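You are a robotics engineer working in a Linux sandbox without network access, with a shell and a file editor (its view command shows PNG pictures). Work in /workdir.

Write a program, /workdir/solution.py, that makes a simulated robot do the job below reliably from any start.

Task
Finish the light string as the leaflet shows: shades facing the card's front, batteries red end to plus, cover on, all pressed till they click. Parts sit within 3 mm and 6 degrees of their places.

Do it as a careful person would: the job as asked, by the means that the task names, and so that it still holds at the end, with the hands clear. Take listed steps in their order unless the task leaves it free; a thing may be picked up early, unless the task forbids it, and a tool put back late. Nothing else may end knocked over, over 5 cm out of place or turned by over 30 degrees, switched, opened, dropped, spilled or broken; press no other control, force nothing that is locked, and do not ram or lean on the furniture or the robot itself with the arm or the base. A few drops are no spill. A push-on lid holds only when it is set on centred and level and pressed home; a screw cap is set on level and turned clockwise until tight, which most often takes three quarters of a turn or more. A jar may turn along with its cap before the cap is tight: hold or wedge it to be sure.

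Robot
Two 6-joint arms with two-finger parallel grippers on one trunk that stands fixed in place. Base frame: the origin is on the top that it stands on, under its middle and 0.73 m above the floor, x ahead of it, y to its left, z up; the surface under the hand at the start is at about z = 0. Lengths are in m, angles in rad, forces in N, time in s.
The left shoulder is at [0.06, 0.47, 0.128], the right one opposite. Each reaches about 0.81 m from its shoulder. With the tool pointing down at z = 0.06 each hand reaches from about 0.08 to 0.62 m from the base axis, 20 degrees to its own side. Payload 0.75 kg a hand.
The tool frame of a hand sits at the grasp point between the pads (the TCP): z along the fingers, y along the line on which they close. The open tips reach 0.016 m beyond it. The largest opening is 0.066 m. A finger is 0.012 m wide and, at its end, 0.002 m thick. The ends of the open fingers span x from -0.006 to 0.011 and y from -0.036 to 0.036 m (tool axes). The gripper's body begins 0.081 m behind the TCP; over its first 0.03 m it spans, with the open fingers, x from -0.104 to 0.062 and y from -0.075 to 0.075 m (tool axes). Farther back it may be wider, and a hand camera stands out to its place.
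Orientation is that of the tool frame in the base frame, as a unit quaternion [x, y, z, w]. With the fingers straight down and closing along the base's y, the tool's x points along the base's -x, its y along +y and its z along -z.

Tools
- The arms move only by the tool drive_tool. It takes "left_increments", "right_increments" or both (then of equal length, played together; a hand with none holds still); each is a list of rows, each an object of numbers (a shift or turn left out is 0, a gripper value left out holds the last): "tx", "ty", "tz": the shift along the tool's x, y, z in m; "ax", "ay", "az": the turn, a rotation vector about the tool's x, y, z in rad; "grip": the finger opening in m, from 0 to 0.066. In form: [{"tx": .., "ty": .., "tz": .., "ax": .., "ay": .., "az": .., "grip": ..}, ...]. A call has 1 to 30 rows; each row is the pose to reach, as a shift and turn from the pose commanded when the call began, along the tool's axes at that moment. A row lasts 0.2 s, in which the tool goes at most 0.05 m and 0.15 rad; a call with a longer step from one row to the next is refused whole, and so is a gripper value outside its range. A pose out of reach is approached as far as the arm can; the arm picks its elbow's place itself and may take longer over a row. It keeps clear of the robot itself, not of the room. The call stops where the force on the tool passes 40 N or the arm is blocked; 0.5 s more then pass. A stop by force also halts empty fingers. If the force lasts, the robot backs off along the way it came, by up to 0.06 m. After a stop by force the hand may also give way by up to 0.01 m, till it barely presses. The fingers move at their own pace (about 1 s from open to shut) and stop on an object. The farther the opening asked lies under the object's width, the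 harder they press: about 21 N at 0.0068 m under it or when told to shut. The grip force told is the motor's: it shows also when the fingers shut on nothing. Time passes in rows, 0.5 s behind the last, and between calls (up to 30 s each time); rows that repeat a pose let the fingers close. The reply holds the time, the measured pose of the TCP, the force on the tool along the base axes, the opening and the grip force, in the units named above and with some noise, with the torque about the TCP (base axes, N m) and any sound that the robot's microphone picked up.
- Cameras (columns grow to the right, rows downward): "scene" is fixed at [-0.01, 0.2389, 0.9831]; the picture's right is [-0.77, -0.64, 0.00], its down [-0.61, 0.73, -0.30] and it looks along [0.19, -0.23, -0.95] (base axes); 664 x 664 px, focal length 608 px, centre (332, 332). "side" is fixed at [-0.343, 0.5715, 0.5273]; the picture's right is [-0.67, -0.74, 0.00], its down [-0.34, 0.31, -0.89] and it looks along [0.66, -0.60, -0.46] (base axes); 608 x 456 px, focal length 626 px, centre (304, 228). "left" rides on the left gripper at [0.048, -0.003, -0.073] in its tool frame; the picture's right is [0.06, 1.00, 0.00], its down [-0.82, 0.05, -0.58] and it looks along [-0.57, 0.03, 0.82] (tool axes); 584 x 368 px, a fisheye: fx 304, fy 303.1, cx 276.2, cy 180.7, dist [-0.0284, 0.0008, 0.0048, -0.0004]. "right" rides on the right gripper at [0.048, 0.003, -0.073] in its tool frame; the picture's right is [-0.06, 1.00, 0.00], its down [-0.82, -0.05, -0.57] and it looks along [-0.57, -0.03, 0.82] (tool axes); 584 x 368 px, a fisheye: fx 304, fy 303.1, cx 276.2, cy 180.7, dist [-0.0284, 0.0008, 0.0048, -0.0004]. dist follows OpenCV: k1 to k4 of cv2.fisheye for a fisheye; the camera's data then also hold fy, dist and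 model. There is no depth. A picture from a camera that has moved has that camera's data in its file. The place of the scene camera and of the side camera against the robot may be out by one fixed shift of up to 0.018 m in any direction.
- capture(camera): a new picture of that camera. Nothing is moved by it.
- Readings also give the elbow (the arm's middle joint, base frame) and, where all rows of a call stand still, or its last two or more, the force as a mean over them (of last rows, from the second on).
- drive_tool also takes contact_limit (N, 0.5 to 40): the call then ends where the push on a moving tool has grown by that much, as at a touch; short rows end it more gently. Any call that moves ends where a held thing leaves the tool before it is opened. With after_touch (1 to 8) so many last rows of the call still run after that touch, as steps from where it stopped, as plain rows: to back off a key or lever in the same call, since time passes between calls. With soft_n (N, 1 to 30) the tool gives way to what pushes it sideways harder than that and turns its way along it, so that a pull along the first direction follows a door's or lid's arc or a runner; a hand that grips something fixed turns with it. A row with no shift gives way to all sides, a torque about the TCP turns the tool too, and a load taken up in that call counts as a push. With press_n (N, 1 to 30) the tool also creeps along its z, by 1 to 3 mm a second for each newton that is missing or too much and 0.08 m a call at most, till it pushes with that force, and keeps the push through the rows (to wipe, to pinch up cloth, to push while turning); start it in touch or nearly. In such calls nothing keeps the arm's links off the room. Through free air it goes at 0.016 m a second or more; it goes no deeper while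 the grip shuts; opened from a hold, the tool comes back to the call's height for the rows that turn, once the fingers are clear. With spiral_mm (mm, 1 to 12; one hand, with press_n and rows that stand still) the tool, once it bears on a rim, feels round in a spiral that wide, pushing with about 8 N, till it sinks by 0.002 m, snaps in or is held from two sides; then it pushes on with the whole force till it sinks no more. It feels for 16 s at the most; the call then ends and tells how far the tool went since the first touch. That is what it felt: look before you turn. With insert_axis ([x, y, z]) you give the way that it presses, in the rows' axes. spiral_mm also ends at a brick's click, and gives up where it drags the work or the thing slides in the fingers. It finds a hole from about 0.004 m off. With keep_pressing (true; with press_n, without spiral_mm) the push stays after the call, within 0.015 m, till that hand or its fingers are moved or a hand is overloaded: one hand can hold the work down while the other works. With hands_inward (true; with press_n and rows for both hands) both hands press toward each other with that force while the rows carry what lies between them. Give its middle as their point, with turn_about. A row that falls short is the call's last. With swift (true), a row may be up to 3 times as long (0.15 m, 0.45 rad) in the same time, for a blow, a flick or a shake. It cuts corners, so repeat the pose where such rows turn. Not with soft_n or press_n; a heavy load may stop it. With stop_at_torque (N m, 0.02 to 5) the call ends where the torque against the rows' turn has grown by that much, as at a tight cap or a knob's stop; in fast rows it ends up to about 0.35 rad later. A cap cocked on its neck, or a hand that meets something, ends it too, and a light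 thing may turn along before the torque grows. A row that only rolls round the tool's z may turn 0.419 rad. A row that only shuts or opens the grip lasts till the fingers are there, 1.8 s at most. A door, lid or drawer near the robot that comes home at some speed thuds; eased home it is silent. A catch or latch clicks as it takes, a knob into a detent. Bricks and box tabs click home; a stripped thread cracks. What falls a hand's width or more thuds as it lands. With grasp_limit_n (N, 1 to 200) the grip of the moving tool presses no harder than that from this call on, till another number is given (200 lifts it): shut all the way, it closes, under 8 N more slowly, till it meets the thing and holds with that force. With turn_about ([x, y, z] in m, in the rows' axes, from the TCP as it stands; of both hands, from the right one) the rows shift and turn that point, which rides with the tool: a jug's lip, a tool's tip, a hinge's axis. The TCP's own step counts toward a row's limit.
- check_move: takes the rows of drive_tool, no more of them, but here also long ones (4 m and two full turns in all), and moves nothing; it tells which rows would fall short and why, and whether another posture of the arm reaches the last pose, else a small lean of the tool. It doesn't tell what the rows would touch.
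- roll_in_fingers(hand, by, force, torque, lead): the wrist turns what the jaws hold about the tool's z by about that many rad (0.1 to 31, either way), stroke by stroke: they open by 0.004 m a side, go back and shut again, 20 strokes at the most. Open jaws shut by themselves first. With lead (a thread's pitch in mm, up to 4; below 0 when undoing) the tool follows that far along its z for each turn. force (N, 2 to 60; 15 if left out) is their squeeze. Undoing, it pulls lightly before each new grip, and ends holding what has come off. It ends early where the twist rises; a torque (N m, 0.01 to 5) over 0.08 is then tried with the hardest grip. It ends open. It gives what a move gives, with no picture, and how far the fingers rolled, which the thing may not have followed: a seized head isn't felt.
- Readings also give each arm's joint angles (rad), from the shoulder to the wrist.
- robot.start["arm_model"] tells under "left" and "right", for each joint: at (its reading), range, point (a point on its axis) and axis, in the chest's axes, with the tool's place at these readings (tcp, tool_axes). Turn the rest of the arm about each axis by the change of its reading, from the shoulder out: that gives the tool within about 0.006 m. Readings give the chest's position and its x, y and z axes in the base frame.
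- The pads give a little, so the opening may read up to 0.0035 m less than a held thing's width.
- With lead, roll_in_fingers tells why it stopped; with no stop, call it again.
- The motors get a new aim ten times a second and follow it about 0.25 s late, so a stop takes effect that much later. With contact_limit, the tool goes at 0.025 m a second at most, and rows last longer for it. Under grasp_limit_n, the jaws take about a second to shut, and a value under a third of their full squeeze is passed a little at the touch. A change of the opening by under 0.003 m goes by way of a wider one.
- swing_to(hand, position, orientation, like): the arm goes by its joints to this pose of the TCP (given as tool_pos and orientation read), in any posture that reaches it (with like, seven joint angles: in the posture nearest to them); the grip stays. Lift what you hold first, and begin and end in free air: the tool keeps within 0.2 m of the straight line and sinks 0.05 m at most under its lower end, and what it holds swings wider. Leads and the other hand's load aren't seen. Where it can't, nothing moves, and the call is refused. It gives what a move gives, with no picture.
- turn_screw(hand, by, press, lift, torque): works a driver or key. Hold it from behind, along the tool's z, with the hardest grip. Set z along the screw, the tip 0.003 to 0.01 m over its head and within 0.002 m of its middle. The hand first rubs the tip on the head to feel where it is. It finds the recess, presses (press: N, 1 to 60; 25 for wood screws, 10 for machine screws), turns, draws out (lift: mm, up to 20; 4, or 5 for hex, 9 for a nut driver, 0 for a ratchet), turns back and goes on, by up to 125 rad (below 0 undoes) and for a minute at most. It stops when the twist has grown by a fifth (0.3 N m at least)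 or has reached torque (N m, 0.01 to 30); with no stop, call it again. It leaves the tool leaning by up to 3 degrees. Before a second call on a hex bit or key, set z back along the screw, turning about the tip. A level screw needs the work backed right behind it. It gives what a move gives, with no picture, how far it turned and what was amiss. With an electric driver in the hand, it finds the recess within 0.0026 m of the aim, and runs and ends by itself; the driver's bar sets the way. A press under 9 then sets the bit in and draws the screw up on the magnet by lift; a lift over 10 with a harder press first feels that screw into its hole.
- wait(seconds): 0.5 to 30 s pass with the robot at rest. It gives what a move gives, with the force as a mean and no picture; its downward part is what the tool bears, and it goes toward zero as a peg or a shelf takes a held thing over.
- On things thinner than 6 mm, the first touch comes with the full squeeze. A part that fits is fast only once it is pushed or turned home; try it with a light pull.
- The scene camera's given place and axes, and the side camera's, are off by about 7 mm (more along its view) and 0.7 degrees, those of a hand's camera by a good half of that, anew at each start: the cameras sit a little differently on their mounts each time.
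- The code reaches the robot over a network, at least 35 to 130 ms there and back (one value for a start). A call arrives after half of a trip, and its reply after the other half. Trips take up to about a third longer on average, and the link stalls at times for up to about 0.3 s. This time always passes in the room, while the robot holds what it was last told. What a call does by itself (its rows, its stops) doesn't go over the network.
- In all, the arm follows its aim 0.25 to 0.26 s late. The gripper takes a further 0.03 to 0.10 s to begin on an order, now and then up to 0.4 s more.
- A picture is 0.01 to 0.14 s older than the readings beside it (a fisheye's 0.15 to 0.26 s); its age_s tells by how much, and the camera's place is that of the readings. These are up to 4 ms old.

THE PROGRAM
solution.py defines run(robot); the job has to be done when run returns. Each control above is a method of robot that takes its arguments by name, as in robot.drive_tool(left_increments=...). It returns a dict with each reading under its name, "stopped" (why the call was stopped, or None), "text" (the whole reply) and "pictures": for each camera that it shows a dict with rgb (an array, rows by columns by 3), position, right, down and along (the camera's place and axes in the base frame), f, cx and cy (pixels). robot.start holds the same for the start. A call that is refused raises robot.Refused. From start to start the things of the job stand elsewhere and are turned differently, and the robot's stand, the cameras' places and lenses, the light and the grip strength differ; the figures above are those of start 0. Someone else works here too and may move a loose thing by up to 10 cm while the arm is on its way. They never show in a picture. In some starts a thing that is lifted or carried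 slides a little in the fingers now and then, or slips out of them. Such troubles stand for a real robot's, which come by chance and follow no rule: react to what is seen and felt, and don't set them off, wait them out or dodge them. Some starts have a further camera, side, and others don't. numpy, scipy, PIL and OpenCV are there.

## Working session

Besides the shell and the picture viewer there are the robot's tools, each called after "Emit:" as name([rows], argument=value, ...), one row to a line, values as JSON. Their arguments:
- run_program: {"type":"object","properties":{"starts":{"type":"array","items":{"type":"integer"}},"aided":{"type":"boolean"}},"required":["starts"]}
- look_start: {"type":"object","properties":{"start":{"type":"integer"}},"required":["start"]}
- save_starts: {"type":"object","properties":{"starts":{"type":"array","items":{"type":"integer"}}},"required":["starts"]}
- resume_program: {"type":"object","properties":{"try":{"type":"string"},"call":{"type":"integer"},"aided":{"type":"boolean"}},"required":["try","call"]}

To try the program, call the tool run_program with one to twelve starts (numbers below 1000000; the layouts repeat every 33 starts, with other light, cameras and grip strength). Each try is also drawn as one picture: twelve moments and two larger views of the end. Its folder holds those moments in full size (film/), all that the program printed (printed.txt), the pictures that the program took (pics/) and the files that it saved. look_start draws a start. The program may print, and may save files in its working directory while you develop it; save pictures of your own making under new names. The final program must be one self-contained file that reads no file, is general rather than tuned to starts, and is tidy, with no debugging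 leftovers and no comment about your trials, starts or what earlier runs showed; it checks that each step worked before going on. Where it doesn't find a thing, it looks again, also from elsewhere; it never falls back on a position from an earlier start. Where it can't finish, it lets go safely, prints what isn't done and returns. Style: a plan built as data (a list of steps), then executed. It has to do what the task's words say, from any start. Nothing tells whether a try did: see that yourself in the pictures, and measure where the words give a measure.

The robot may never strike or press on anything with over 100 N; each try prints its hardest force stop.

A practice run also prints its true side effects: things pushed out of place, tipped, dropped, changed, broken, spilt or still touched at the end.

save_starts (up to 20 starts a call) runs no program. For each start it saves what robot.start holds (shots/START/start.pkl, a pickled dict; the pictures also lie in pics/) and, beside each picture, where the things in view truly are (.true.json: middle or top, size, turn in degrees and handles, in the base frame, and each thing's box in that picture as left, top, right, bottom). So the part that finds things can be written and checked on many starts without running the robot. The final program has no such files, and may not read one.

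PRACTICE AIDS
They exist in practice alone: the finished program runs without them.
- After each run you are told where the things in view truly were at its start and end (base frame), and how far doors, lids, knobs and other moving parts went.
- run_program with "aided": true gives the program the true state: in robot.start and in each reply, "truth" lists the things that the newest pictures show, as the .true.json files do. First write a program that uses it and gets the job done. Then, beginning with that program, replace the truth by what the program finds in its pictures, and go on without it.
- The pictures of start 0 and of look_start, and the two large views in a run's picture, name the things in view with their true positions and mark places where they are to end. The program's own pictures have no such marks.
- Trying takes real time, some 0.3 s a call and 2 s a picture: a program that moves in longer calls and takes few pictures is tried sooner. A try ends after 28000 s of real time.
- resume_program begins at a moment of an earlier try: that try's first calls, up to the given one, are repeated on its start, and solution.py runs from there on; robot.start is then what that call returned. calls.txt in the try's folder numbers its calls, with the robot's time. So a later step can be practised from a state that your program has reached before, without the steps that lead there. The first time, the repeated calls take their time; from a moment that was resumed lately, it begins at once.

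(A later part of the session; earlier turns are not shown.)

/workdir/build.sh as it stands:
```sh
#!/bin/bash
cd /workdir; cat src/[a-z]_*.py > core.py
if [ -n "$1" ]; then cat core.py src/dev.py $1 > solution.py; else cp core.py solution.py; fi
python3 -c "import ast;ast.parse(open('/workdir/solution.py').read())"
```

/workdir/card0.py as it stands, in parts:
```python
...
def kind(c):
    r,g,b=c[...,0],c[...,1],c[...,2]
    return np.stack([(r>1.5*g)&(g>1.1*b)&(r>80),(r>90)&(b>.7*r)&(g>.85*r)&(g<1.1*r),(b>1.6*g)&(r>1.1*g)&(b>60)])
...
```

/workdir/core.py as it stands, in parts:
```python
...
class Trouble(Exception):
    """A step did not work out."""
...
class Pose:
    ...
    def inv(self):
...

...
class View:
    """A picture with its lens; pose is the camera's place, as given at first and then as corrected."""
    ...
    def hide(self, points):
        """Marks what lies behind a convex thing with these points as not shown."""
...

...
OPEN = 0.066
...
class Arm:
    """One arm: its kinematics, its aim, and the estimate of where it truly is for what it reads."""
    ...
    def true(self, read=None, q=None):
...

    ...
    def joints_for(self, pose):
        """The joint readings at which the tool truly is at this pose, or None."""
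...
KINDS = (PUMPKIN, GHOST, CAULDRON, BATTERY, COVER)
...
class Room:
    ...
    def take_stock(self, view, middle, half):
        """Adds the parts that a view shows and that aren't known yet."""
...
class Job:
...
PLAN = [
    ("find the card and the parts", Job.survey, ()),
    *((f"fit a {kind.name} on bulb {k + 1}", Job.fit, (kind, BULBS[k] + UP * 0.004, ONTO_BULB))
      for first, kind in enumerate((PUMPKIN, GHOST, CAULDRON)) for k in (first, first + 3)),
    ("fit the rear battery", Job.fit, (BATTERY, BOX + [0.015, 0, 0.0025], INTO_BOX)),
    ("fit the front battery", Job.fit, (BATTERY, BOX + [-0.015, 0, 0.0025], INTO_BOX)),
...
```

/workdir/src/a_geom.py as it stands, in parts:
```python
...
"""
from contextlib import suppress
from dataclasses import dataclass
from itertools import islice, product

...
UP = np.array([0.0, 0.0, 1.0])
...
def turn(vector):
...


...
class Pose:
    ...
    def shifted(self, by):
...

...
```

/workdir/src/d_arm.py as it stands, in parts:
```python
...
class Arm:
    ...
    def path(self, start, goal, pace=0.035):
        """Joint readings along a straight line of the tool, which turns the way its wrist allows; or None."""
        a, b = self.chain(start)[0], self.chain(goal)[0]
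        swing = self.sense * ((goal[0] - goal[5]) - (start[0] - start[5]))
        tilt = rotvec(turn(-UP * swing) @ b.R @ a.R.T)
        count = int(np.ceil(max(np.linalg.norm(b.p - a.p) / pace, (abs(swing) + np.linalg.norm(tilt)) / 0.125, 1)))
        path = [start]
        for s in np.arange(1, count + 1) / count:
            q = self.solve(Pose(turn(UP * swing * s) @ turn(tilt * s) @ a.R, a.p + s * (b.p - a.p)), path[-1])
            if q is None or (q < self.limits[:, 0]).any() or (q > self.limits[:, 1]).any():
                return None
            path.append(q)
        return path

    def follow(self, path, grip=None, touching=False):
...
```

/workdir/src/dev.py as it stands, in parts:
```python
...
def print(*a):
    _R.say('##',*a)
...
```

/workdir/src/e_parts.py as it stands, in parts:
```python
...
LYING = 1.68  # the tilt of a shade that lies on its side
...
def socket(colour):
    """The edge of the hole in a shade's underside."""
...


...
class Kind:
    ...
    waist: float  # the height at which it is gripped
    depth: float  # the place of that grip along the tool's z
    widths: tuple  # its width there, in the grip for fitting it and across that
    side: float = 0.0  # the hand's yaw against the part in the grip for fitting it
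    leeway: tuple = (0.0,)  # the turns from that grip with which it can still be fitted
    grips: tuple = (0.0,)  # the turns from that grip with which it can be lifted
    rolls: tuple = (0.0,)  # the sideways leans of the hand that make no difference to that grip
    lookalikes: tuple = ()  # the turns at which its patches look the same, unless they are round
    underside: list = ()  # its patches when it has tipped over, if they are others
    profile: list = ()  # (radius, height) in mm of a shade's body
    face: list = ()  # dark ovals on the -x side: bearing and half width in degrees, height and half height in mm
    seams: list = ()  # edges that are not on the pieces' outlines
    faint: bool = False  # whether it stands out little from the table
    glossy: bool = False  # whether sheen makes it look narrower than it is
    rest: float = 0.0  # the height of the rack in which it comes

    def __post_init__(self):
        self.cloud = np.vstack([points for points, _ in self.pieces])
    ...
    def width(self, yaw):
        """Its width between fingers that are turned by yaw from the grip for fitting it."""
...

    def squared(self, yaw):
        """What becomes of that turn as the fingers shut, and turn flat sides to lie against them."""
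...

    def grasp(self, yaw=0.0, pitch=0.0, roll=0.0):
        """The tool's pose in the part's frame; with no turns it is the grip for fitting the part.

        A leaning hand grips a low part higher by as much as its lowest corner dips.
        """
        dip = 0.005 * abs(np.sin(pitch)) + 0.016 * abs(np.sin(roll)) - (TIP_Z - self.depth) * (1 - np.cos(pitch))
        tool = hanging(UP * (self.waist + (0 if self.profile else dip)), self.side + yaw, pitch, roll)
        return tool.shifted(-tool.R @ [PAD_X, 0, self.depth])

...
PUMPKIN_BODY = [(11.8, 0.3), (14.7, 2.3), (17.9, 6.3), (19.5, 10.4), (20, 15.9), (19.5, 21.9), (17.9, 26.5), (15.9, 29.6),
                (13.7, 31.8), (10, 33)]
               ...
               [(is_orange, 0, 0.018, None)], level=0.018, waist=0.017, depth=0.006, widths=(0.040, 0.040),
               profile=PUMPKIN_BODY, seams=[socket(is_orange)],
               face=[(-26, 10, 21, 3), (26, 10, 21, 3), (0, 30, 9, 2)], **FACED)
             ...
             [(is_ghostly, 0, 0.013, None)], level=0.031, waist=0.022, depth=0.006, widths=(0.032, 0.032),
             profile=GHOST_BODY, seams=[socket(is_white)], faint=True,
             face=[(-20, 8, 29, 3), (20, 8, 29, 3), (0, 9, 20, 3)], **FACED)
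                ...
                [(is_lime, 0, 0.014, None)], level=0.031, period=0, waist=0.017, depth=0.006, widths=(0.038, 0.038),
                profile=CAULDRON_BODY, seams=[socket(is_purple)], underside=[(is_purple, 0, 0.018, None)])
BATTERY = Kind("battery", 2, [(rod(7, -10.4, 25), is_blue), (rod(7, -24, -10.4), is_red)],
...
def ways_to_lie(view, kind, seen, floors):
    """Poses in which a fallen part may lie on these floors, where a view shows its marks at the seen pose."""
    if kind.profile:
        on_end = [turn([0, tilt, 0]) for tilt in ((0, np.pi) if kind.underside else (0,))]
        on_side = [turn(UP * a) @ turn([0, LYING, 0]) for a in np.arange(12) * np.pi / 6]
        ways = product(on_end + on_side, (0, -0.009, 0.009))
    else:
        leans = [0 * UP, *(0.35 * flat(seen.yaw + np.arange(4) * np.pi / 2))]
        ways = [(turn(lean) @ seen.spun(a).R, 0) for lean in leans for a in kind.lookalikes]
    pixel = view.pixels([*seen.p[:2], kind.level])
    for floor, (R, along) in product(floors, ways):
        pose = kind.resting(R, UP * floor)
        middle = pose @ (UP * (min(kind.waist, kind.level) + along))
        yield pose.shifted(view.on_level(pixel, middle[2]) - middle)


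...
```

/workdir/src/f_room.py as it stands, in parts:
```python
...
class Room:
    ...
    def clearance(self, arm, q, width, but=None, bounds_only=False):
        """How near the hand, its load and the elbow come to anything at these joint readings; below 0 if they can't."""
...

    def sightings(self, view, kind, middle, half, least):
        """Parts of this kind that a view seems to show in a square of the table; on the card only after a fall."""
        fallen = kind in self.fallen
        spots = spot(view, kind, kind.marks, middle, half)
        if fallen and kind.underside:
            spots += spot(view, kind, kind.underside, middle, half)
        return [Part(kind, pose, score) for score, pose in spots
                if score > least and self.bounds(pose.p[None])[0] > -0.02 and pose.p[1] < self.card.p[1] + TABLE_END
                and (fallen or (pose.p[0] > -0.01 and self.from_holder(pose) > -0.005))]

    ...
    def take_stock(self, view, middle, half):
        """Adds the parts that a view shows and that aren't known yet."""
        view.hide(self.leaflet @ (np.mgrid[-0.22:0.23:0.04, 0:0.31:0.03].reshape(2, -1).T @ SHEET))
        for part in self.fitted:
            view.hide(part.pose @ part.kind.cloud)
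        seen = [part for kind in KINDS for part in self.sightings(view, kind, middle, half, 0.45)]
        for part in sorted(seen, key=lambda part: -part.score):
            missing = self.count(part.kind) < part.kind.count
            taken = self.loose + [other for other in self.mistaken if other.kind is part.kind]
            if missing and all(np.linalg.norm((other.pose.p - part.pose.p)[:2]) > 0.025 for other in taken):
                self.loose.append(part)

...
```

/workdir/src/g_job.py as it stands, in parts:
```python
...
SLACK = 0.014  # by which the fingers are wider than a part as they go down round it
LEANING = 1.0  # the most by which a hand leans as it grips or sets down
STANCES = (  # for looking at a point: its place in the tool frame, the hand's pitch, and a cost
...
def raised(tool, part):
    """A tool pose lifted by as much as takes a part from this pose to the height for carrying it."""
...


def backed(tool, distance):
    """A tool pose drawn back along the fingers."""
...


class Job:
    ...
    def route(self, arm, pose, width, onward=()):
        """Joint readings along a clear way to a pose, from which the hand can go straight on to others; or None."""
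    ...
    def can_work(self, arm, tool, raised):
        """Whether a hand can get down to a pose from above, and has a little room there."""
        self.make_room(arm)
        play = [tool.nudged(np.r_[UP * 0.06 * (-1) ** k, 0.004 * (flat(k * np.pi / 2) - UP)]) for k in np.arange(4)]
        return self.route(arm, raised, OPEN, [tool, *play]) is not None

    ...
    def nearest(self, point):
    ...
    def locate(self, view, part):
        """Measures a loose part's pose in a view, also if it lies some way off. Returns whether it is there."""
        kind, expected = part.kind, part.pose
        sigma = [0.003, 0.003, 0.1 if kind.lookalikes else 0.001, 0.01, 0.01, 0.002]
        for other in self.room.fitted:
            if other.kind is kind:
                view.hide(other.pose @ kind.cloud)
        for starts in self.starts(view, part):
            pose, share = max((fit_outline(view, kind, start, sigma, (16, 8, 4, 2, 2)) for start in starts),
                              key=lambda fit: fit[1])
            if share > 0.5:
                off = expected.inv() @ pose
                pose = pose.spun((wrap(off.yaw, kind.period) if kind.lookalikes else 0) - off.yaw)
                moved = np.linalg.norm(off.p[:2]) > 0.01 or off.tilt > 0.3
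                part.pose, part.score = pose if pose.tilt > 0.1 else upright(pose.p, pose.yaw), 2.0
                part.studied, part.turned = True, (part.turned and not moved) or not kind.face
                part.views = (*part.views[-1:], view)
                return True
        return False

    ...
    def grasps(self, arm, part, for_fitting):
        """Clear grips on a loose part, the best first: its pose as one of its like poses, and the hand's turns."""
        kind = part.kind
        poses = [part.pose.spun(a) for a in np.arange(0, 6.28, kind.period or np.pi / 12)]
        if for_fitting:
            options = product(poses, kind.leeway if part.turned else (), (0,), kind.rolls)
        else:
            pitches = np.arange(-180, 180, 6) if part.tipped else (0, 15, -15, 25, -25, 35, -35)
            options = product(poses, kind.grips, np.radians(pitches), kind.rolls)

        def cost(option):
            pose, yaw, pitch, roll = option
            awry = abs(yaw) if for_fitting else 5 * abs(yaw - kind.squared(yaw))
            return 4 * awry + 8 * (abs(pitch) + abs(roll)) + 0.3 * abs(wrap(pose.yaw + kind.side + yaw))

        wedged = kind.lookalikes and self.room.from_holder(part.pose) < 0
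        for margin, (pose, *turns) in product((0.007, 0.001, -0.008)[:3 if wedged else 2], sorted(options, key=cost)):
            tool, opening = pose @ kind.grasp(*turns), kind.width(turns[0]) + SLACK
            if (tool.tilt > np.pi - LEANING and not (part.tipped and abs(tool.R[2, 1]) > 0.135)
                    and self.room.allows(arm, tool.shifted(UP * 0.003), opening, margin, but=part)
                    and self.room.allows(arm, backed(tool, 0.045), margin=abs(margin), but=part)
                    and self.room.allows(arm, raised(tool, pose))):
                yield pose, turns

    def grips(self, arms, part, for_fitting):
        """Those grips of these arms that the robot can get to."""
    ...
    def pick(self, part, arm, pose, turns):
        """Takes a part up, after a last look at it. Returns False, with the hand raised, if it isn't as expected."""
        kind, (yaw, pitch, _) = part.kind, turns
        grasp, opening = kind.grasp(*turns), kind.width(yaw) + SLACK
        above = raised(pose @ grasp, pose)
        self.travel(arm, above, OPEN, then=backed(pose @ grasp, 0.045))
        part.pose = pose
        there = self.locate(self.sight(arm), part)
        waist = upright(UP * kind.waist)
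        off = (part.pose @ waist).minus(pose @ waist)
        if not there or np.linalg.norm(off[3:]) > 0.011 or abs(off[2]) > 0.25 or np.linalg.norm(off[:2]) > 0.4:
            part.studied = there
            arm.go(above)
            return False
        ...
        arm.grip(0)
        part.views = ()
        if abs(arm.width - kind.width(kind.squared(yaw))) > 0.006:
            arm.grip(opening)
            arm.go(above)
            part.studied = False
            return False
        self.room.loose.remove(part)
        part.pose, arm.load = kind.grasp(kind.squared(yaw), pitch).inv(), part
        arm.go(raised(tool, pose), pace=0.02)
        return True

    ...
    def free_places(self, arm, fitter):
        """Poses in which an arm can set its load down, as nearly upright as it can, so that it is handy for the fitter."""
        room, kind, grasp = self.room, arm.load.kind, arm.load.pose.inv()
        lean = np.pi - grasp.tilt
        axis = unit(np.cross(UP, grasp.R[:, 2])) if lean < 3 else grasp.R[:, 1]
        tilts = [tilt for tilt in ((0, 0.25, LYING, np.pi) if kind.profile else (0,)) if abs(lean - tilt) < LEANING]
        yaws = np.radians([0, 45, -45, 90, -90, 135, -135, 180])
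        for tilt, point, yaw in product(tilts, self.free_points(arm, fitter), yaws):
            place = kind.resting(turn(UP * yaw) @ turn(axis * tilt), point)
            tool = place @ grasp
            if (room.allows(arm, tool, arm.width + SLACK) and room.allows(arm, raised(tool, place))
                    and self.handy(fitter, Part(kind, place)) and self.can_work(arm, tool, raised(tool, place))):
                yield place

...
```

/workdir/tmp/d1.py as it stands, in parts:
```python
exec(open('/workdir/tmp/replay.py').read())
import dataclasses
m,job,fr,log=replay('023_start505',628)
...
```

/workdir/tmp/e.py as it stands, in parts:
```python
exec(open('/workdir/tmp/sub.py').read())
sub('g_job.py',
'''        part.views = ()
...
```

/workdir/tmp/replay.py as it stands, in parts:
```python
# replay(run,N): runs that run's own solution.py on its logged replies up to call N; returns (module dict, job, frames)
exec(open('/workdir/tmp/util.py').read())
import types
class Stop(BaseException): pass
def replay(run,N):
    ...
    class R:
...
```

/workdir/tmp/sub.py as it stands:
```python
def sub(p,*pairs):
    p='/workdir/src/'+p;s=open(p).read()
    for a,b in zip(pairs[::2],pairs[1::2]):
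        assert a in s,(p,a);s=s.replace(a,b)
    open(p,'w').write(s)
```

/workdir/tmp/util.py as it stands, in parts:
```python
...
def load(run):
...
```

```bash
cd /workdir; python3 - <<'E'
s=open('tmp/replay.py').read()
s=s.replace("    r=R()\n","""    r=R();src=open(run+'/solution.py').read()
    if 'FORCED' in src:
        drops=[int(l[1:l.index(']')]) for l in open(run+'/trace.txt') if 'FORCED' in l];dr=m.Arm.drive
        def lossy(arm,aims,grip=None,touching=False):
            if r.i+3 in drops and arm.load and grip is None and not touching:
                dr(arm,aims[:len(log[r.i+1][1][arm.name+'_increments'])-2]);dr(arm,[arm.aim],min(arm.width+.007,m.OPEN),True);dr(arm,[arm.aim],0,True);raise m.Trouble('forced')
            return dr(arm,aims,grip,touching)
        m.Arm.drive=lossy
    for l in src.split('\\n'):
        if l.startswith('PLAN['): exec(l,m.__dict__)
""")
s+='''
def upgrade(job):
    """The replayed job with the classes of the present core.py."""
    import core;K={k.name:k for k in core.KINDS};seen=set()
    def up(o):
        if type(o).__name__=='Kind': return K[o.name]
        if id(o) in seen: return o
        seen.add(id(o))
        if isinstance(o,list): o[:]=[up(x) for x in o]
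        elif isinstance(o,(tuple,set)): return type(o)(up(x) for x in o)
        elif type(o).__module__=='sol' and hasattr(core,type(o).__name__):
            o.__class__=getattr(core,type(o).__name__)
            for k,v in list(o.__dict__.items()):
                if k not in('robot','reply','model'): o.__dict__[k]=up(v)
        return o
    return up(job)
'''
open('tmp/replay.py','w').write(s)
E
time python3 tmp/d1.py
```

```text
scene 0.008 []
scene 0.02 []
scene 0.032 []
[[69.09 99.36 70.36]
 [70.12 99.31 71.5 ]
 [63.31 95.04 66.04]
 [61.91 93.14 65.32]] [ True  True  True  True]
hand 0.008 [(0.65, array([ 272., -133.]))]
hand 0.02 [(0.92, array([ 268., -139.])), (0.2, array([222., -25.]))]
hand 0.032 [(0.99, array([ 264., -145.])), (0.21, array([240., -27.]))]
[[67.1  83.83 59.48]
 [83.99 96.84 75.13]
 [58.57 71.48 51.57]
 [79.34 87.62 69.66]] [ True  True  True  True]
[('pumpkin', array([0.24, 0.15, 0.02])), ('ghost', array([0.29, 0.11, 0.02])), ('cauldron', array([0.24, 0.06, 0.02])), ('battery', array([ 0.28, -0.15,  0.01])), ('battery', array([ 0.25, -0.15,  0.01]))]
real	1m36.953s
user	1m34.044s
sys	0m0.717s
```

```bash
cd /workdir; cat > tmp/d2.py <<'E'
exec(open('/workdir/tmp/replay.py').read())
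for run,N in (('023_start39',252),('023_start14',162),('023_start16',144)):
    m,job,fr,log=replay(run,N)
    part=fr['fetch']['part'];job=upgrade(job)
    for a in job.arms: a.robot=None;a.reply=None
    job.robot=None
    pickle.dump((job,part),open(f'/workdir/tmp/job_{run}.pkl','wb'));print(run,type(job),type(part),part.pose)
E
time python3 tmp/d2.py
```

```text
Traceback (most recent call last):
  File "/workdir/tmp/d2.py", line 7, in <module>
    pickle.dump((job,part),open(f'/workdir/tmp/job_{run}.pkl','wb'));print(run,type(job),type(part),part.pose)
    ~~~~~~~~~~~^^^^^^^^^^^^^^^^^^^^^^^^^^^^^^^^^^^^^^^^^^^^^^^^^^^^^
AttributeError: Can't get local object 'colour_test.<locals>.test'

real	1m24.735s
user	1m17.967s
sys	0m0.565s
```

```bash
cd /workdir; cat >> tmp/replay.py <<'E'
def savejob(run,N,frame='fetch'):
    m,job,fr,log=replay(run,N);part=fr.get(frame,{}).get('part');job=upgrade(job)
    for a in job.arms: a.robot=None;a.reply=None
    job.robot=None
    class P(pickle.Pickler):
        def persistent_id(s,o): return o.name if type(o).__name__=='Kind' else None
    with open(f'/workdir/tmp/job_{run}_{N}.pkl','wb') as f: P(f).dump((job,part))
def loadjob(run,N):
    class U(pickle.Unpickler):
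        def persistent_load(s,n): return {k.name:k for k in KINDS}[n]
    job,part=U(open(f'/workdir/tmp/job_{run}_{N}.pkl','rb')).load()
    class R:
        def check_move(s,**k): return {'text':'ok'}
    job.robot=R()
    for a in job.arms: a.robot=job.robot
    job.make_room=lambda arm:None
    return job,part
E
(python3 -c "exec(open('tmp/replay.py').read());savejob('023_start39',252);savejob('023_start505',628)" & python3 -c "exec(open('tmp/replay.py').read());savejob('023_start14',162);savejob('023_start16',144)"; wait); ls tmp/job_*; tail -12 runs/023_start39/calls.txt | cut -c1-100; python3 - <<'E'
exec(open('/workdir/tmp/util.py').read())
log,_=load('/workdir/runs/023_start16')
for i in range(144,149): print(i,log[i][0],log[i][2]['text'][:400].replace('\n',' | '))
E
```

```text
tmp/job_023_start14_162.pkl
tmp/job_023_start16_144.pkl
tmp/job_023_start39.pkl
tmp/job_023_start39_252.pkl
tmp/job_023_start505_628.pkl
243 351.8 s drive_tool
244 351.9 s check_move
245 355.1 s drive_tool
246 355.1 s capture
247 356.6 s check_move
248 359.8 s drive_tool
249 359.8 s capture
250 367.1 s check_move
251 371.6 s drive_tool
252 371.7 s capture
253 380.0 s check_move
254 380.2 s check_move
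144 capture taken
145 check_move every row is in reach
146 check_move left hand would fall short: row 10 (row 10: the arm would meet the robot's body; short by 0.01 m and 0.0 rad; no clear posture reaches the last pose from here; it does with the tool turned by [-0.14, -0.14, -0.175] rad about the base axes)
147 check_move left hand would fall short: row 13 (row 13: the arm would meet the robot's body; short by 0.007 m and 0.0 rad; no clear posture reaches the last pose from here; it does with the tool turned by [-0.14, -0.14, -0.175] rad about the base axes)
148 check_move left hand would fall short: row 14 (row 14: the arm would meet the robot's body; short by 0.007 m and 0.0 rad; no clear posture reaches the last pose from here; it does with the tool turned by [-0.14, -0.14, -0.175] rad about the base axes)
```

```bash
cd /workdir; rm tmp/job_023_start39.pkl; cat > tmp/e1.py <<'E'
exec(open('/workdir/tmp/sub.py').read())
sub('a_geom.py','from contextlib import suppress\n','from contextlib import suppress\nfrom copy import copy\n')
sub('e_parts.py',
'''    underside: list = ()  # its patches when it has tipped over, if they are others
''','''    tilts: tuple = (0.0,)  # the tilts at which it can rest on the table
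    underside: list = ()  # its patches when it has tipped over, if they are others
''',
'profile=PUMPKIN_BODY, seams=[socket(is_orange)],','profile=PUMPKIN_BODY, seams=[socket(is_orange)], tilts=(0, LYING, 2.58),',
'seams=[socket(is_white)], faint=True,','seams=[socket(is_white)], tilts=(0, LYING), faint=True,',
'seams=[socket(is_purple)], underside=','seams=[socket(is_purple)], tilts=(0, LYING, np.pi),\n                underside=',
'''        on_end = [turn([0, tilt, 0]) for tilt in ((0, np.pi) if kind.underside else (0,))]
        on_side = [turn(UP * a) @ turn([0, LYING, 0]) for a in np.arange(12) * np.pi / 6]
        ways = product(on_end + on_side, (0, -0.009, 0.009))
''','''        ways = [(turn(UP * a) @ turn([0, tilt, 0]), along) for tilt in kind.tilts for along in (0, -0.009, 0.009)
                for a in np.linspace(0, 2 * np.pi, 1 + int(12 * np.sin(tilt)), endpoint=False)]
''',
'''    def grasp(self, yaw=0.0, pitch=0.0, roll=0.0):''','''    def grasp(self, yaw=0.0, pitch=0.0, roll=0.0, rise=0.0):''',
'(self.waist + (0 if self.profile else dip))','(self.waist + (rise if self.profile else dip))')
sub('f_room.py',
'''    def sightings(self, view, kind, middle, half, least):''','''    def without_fitted(self, view, kind):
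        """A view in which the fitted parts of a kind are hidden."""
        view = copy(view)
        view.clear = view.clear.copy()
        for part in self.fitted:
            if part.kind is kind:
                view.hide(part.pose @ kind.cloud)
        return view

    def sightings(self, view, kind, middle, half, least):''',
'''        for part in self.fitted:
            view.hide(part.pose @ part.kind.cloud)
        seen = [part for kind in KINDS for part in self.sightings(view, kind, middle, half, 0.45)]
''','''        seen = [part for kind in KINDS for part in self.sightings(self.without_fitted(view, kind), kind, middle, half, 0.45)]
''')
sub('g_job.py',
'''        for other in self.room.fitted:
            if other.kind is kind:
                view.hide(other.pose @ kind.cloud)
''','''        view = self.room.without_fitted(view, kind)
''',
'[tool, *play]','[backed(tool, APPROACH), tool, *play]',
'backed(tool, 0.045)','backed(tool, APPROACH)','backed(pose @ grasp, 0.045)','backed(pose @ grasp, APPROACH)',
'LEANING = 1.0','APPROACH = 0.045  # the stretch over which a hand goes along its fingers to a part\nLEANING = 1.0',
'''((0, 0.25, LYING, np.pi) if kind.profile else (0,))''','''sorted((*kind.tilts, 0.25))''')
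E
python3 tmp/e1.py; ./build.sh; cat > tmp/d3.py <<'E'
exec(open('/workdir/tmp/replay.py').read())
job,part=loadjob('023_start39',252);arm=job.arms[0];k=part.kind
pose,turns=next(job.grasps(arm,part,False));print(np.degrees(turns))
tool=pose@k.grasp(*turns);ab=raised(tool,pose)
a,b=arm.joints_for(ab),arm.joints_for(backed(tool,.045));print(arm.q,a,b,arm.limits.T)
p=job.route(arm,ab,OPEN,[backed(tool,.045)]);print(np.array(p)[-8:])
job,part=loadjob('023_start14',162);k=part.kind;room=job.room
for arm in job.arms[:1]:
  for rise in (0,-.006,-.009,-.012,.008):
    for slack in (.014,.008):
        best=[]
        for yaw,pitch in product(k.grips,np.radians(np.arange(-180,180,6))):
            tool=part.pose@k.grasp(yaw,pitch,0,rise)
            if tool.tilt>np.pi-LEANING and abs(tool.R[2,1])<.135:
                best.append((round(1000*room.clearance(arm,arm.joints_for(tool.shifted(UP*.003)),k.width(0)+slack,but=part),1),round(np.degrees(yaw)),round(np.degrees(pitch))))
        print(rise,slack,sorted(best)[::-1][:4])
E
python3 tmp/d3.py
```

```text
[  0. -30.   0.]
[ 0.98 -0.08  2.1  -0.01  1.15 -1.08] [ 1.42 -0.33  2.71 -1.81  0.41  2.23] [ 1.53 -0.29  2.85 -2.04  0.55  2.59] [[-3.05 -1.82  0.03 -3.05 -1.83 -3.05]
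 [ 3.05  1.22  3.11  3.05  2.2   3.05]]
[[ 1.02 -0.39  2.65  1.06  0.22 -0.98]
 [ 1.07 -0.4   2.66  1.09  0.13 -0.97]
 [ 1.12 -0.4   2.68  1.1   0.05 -0.93]
 [ 1.18 -0.39  2.69  1.22 -0.05 -1.  ]
 [ 1.24 -0.39  2.7   1.23 -0.14 -0.96]
 [ 1.3  -0.37  2.71  1.26 -0.23 -0.94]
 [ 1.36 -0.36  2.71  1.3  -0.32 -0.93]
 [ 1.42 -0.33  2.71  1.33 -0.41 -0.91]]
0 0.014 [(np.float64(-2.7), 195, 96), (np.float64(-2.8), 195, 102), (np.float64(-3.3), 195, 90), (np.float64(-3.4), 15, -90)]
0 0.008 [(np.float64(-2.4), 195, 72), (np.float64(-2.5), 195, 78), (np.float64(-2.6), 195, 150), (np.float64(-2.7), 195, 144)]
-0.006 0.014 [(np.float64(2.5), 195, 108), (np.float64(2.2), 195, 102), (np.float64(1.8), 15, -108), (np.float64(1.5), 195, 114)]
-0.006 0.008 [(np.float64(2.8), 195, 108), (np.float64(2.8), 195, 102), (np.float64(2.1), 195, 114), (np.float64(2.1), 15, -108)]
-0.009 0.014 [(np.float64(3.6), 195, 96), (np.float64(3.2), 195, 102), (np.float64(3.2), 15, -102), (np.float64(3.1), 195, 90)]
-0.009 0.008 [(np.float64(3.8), 195, 96), (np.float64(3.4), 195, 102), (np.float64(3.4), 195, 90), (np.float64(3.4), 15, -102)]
-0.012 0.014 [(np.float64(3.9), 195, 96), (np.float64(3.9), 15, -96), (np.float64(3.8), 195, 150), (np.float64(3.8), 195, 144)]
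-0.012 0.008 [(np.float64(4.2), 195, 96), (np.float64(4.2), 15, -96), (np.float64(4.1), 195, 150), (np.float64(4.1), 195, 144)]
0.008 0.014 [(np.float64(-1.9), 195, 108), (np.float64(-1.9), 195, 102), (np.float64(-2.0), 15, -108), (np.float64(-2.6), 15, -102)]
0.008 0.008 [(np.float64(-0.9), 195, 108), (np.float64(-1.3), 195, 102), (np.float64(-1.3), 15, -108), (np.float64(-1.4), 195, 114)]
```

```bash
cd /workdir; cat > tmp/e1.py <<'E'
exec(open('/workdir/tmp/sub.py').read())
sub('d_arm.py',
'''            path.append(q)
        return path
''','''            path.append(q)
        return path if abs(path[-1] - goal).max() < 0.1 else None
''')
sub('e_parts.py',
'''        """The tool's pose in the part's frame; with no turns it is the grip for fitting the part.

        A leaning hand grips a low part higher by as much as its lowest corner dips.
''','''        """The tool's pose in the part's frame; with no turns it is the grip for fitting the part.

        A shade is gripped higher by rise; a low part by as much as the lowest corner of a leaning hand dips.
''')
sub('g_job.py',
'''product(poses, kind.leeway if part.turned else (), (0,), kind.rolls)
        else:
            pitches = np.arange(-180, 180, 6) if part.tipped else (0, 15, -15, 25, -25, 35, -35)
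            options = product(poses, kind.grips, np.radians(pitches), kind.rolls)
''','''product(poses, kind.leeway if part.turned else (), (0,), kind.rolls, (0,))
        elif part.tipped:
            options = product(poses, kind.grips, np.radians(np.arange(-180, 180, 6)), (0,), (0, -0.008, 0.008))
        else:
            options = product(poses, kind.grips, np.radians([0, 15, -15, 25, -25, 35, -35]), kind.rolls, (0,))
''',
'pose, yaw, pitch, roll = option','pose, yaw, pitch, roll, rise = option',
'8 * (abs(pitch) + abs(roll)) + 0.3','8 * (abs(pitch) + abs(roll)) + 400 * abs(rise) + 0.3',
'kind, (yaw, pitch, _) = part.kind, turns','kind, (yaw, pitch, _, rise) = part.kind, turns',
'kind.grasp(kind.squared(yaw), pitch).inv()','kind.grasp(kind.squared(yaw), pitch, 0, rise).inv()',
"its pose as one of its like poses, and the hand's turns.","its pose as one of its like poses, and how the hand takes it.")
E
python3 tmp/e1.py; ./build.sh; cat > tmp/d3.py <<'E'
exec(open('/workdir/tmp/replay.py').read())
import time
for run,N in (('023_start39',252),('023_start14',162),('023_start16',144)):
    job,part=loadjob(run,N);t=time.time()
    if N==144:
        vs=part.views;part.views=vs[:1];print(job.locate(vs[1],part),part.pose.p,np.degrees(part.pose.tilt),time.time()-t)
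    g=next(job.grips(job.nearest(part.pose.p),part,False),None);print(run,g and (g[0].name,np.degrees(g[2][:3]),g[2][3]),time.time()-t)
    if g:
        arm=g[0];job.room.loose.remove(part);part.pose=part.kind.grasp(*g[2]).inv();arm.load=part;arm.width=part.kind.widths[0]
        p=next(job.free_places(arm,arm),None);print('  place',p and (p.p,np.degrees(p.tilt)),time.time()-t)
job,_=loadjob('023_start505',628);log,notes=load('/workdir/runs/023_start505')
v=View(log[624][2]['pictures']['scene']);v.pose=job.overview.pose;job.room.loose=[];job.room.take_stock(v,job.room.card.p,.5);print([(p.kind.name,p.score,p.pose.p) for p in job.room.loose])
E
python3 tmp/d3.py; sed -n 1,30p tmp/plan.py
```

```text
023_start39 ('left', array([  0., -30.,   0.]), 0.008) 0.2619807720184326
  place (array([0.08, 0.16, 0.  ]), np.float64(0.0)) 0.4183030128479004
023_start14 ('left', array([195.,  84.,   0.]), -0.008) 1.1698157787322998
  place (array([0.34, 0.31, 0.02]), np.float64(96.25690958188152)) 1.3508548736572266
True [0.1  0.19 0.03] 146.24872157960237 7.153924465179443
023_start16 ('left', array([  30., -102.,    0.]), 0) 7.380605459213257
  place (array([0.09, 0.19, 0.02]), np.float64(96.25690958187991)) 7.493643045425415
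[('cauldron', 1.0, array([0.41, 0.19, 0.  ])), ('pumpkin', 0.8124999403953552, array([ 0.22, -0.39,  0.  ])), ('ghost', 0.7966078519821167, array([ 0.21, -0.26,  0.  ])), ('cover', 0.7906976342201233, array([ 0.28, -0.15,  0.  ]))]
exec(open('/workdir/tmp/util.py').read())
import time
K={'pumpkin shade':PUMPKIN,'ghost shade':GHOST,'cauldron shade':CAULDRON,'battery':BATTERY,'battery cover':COVER}
for i in (map(int,sys.argv[1:]) if sys.argv[1:] else range(33)):
    if not named(i,'card'): continue
    t0=time.time()
    st=start(i);job=Job(Fake(st));job.can_work=lambda *a:True;c=named(i,'card')[0]['centre'];card=upright([c[0],c[1],CARD_TOP])
    L=named(i,'leaflet')[0];f=upright(np.array(L['centre'])*[1,1,0],np.radians(L['yaw']+90))@upright([-.088,0,0])
    room=job.room=Room(card,f);job.overview=View(st['pictures']['scene'])
    for t in things(i):
        if t['name'] in K: room.loose.append(Part(K[t['name']],upright([*t['centre'][:2],.004*(t['name']=='battery')],np.radians(t['yaw']+90)),studied=True,turned=True))
    out=[]
    for name,_,(kind,place,way) in PLAN[1:]:
        seat=card@upright(place);tool=(seat@kind.grasp()).shifted(UP*(CARRY-seat.p[2]))
        able=[a for a in job.nearest(seat.p) if room.allows(a,tool,margin=.004,bounds_only=True)]
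        if not able: out.append('UNREACH');continue
        if not any(p.kind is kind for p in room.loose): out.append('-');continue
        part=job.choose(kind,able[0]);near=job.nearest(part.pose.p)[0]
        s=kind.name[:3]
        nv=len(list(islice(job.viewpoints(near,part.pose.p,lambda y:0),4)))
        if nv<4: s+=f'(views{nv})'
        ch=next(((a,d,g) for d,arms in((True,able),(False,job.nearest(part.pose.p))) for a in arms for g in job.grasps(a,part,d)),None)
        room.loose.remove(part)
        if ch is None: out.append(s+' NOGRASP');continue
        a,d,(pose,(yw,pt,rl))=ch;g=kind.grasp(kind.squared(yw),pt)
        if rl: s+=f' roll{rl}'
        if not d:
            a.load=Part(kind,g.inv());pl=next(job.free_places(a,able[0]),None)
            s+=f':{a.name[0]}>{able[0].name[0]} y{np.degrees(yw):.0f} p{np.degrees(pt):.0f} '+('NOPLACE' if pl is None else f'{pl.p[:2]}');a.load=None
        room.fitted.append(Part(kind,seat));out.append(s)
```

```bash
cd /workdir; sed -i 's/(yw,pt,rl))=ch/(yw,pt,rl,_))=ch/' tmp/plan.py; python3 tmp/plan.py 2>&1 | grep -c . ; python3 tmp/plan.py 2>&1 | grep -E "NOGRASP|NOPLACE|UNREACH|views|Error" | cut -c1-200; cat > exp/lose.py <<'E'
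_rng=np.random.default_rng()
_due={}
_fit=Job.fit
_armed=set()
def _arm(job,kind,place,way):
    if tuple(place) not in _armed:
        _armed.add(tuple(place));_due.clear()
        if _rng.random()<.6: _due[kind]=int(_rng.integers(2,24))
    return _fit(job,kind,place,way)
PLAN[1:]=[(n,_arm,a) for n,_,a in PLAN[1:]]
_drive=Arm.drive
def _lossy(arm,aims,grip=None,touching=False):
    k=arm.load and arm.load.kind
    if k in _due and grip is None and not touching:
        if _due[k]<=len(aims):
            _drive(arm,aims[:max(_due.pop(k),1)]);p=arm.true().p
            _drive(arm,[arm.aim],min(arm.width+.007,OPEN),True);_drive(arm,[arm.aim],0,True)
            raise Trouble(f'FORCED drop at {(p*1000).round()}')
        _due[k]-=len(aims)
    return _drive(arm,aims,grip,touching)
Arm.drive=_lossy
E
sed -i "s/if l.startswith('PLAN\['):/if l.startswith('PLAN[1:7]'):/" tmp/replay.py; ./build.sh exp/lose.py
```

```text
31
```

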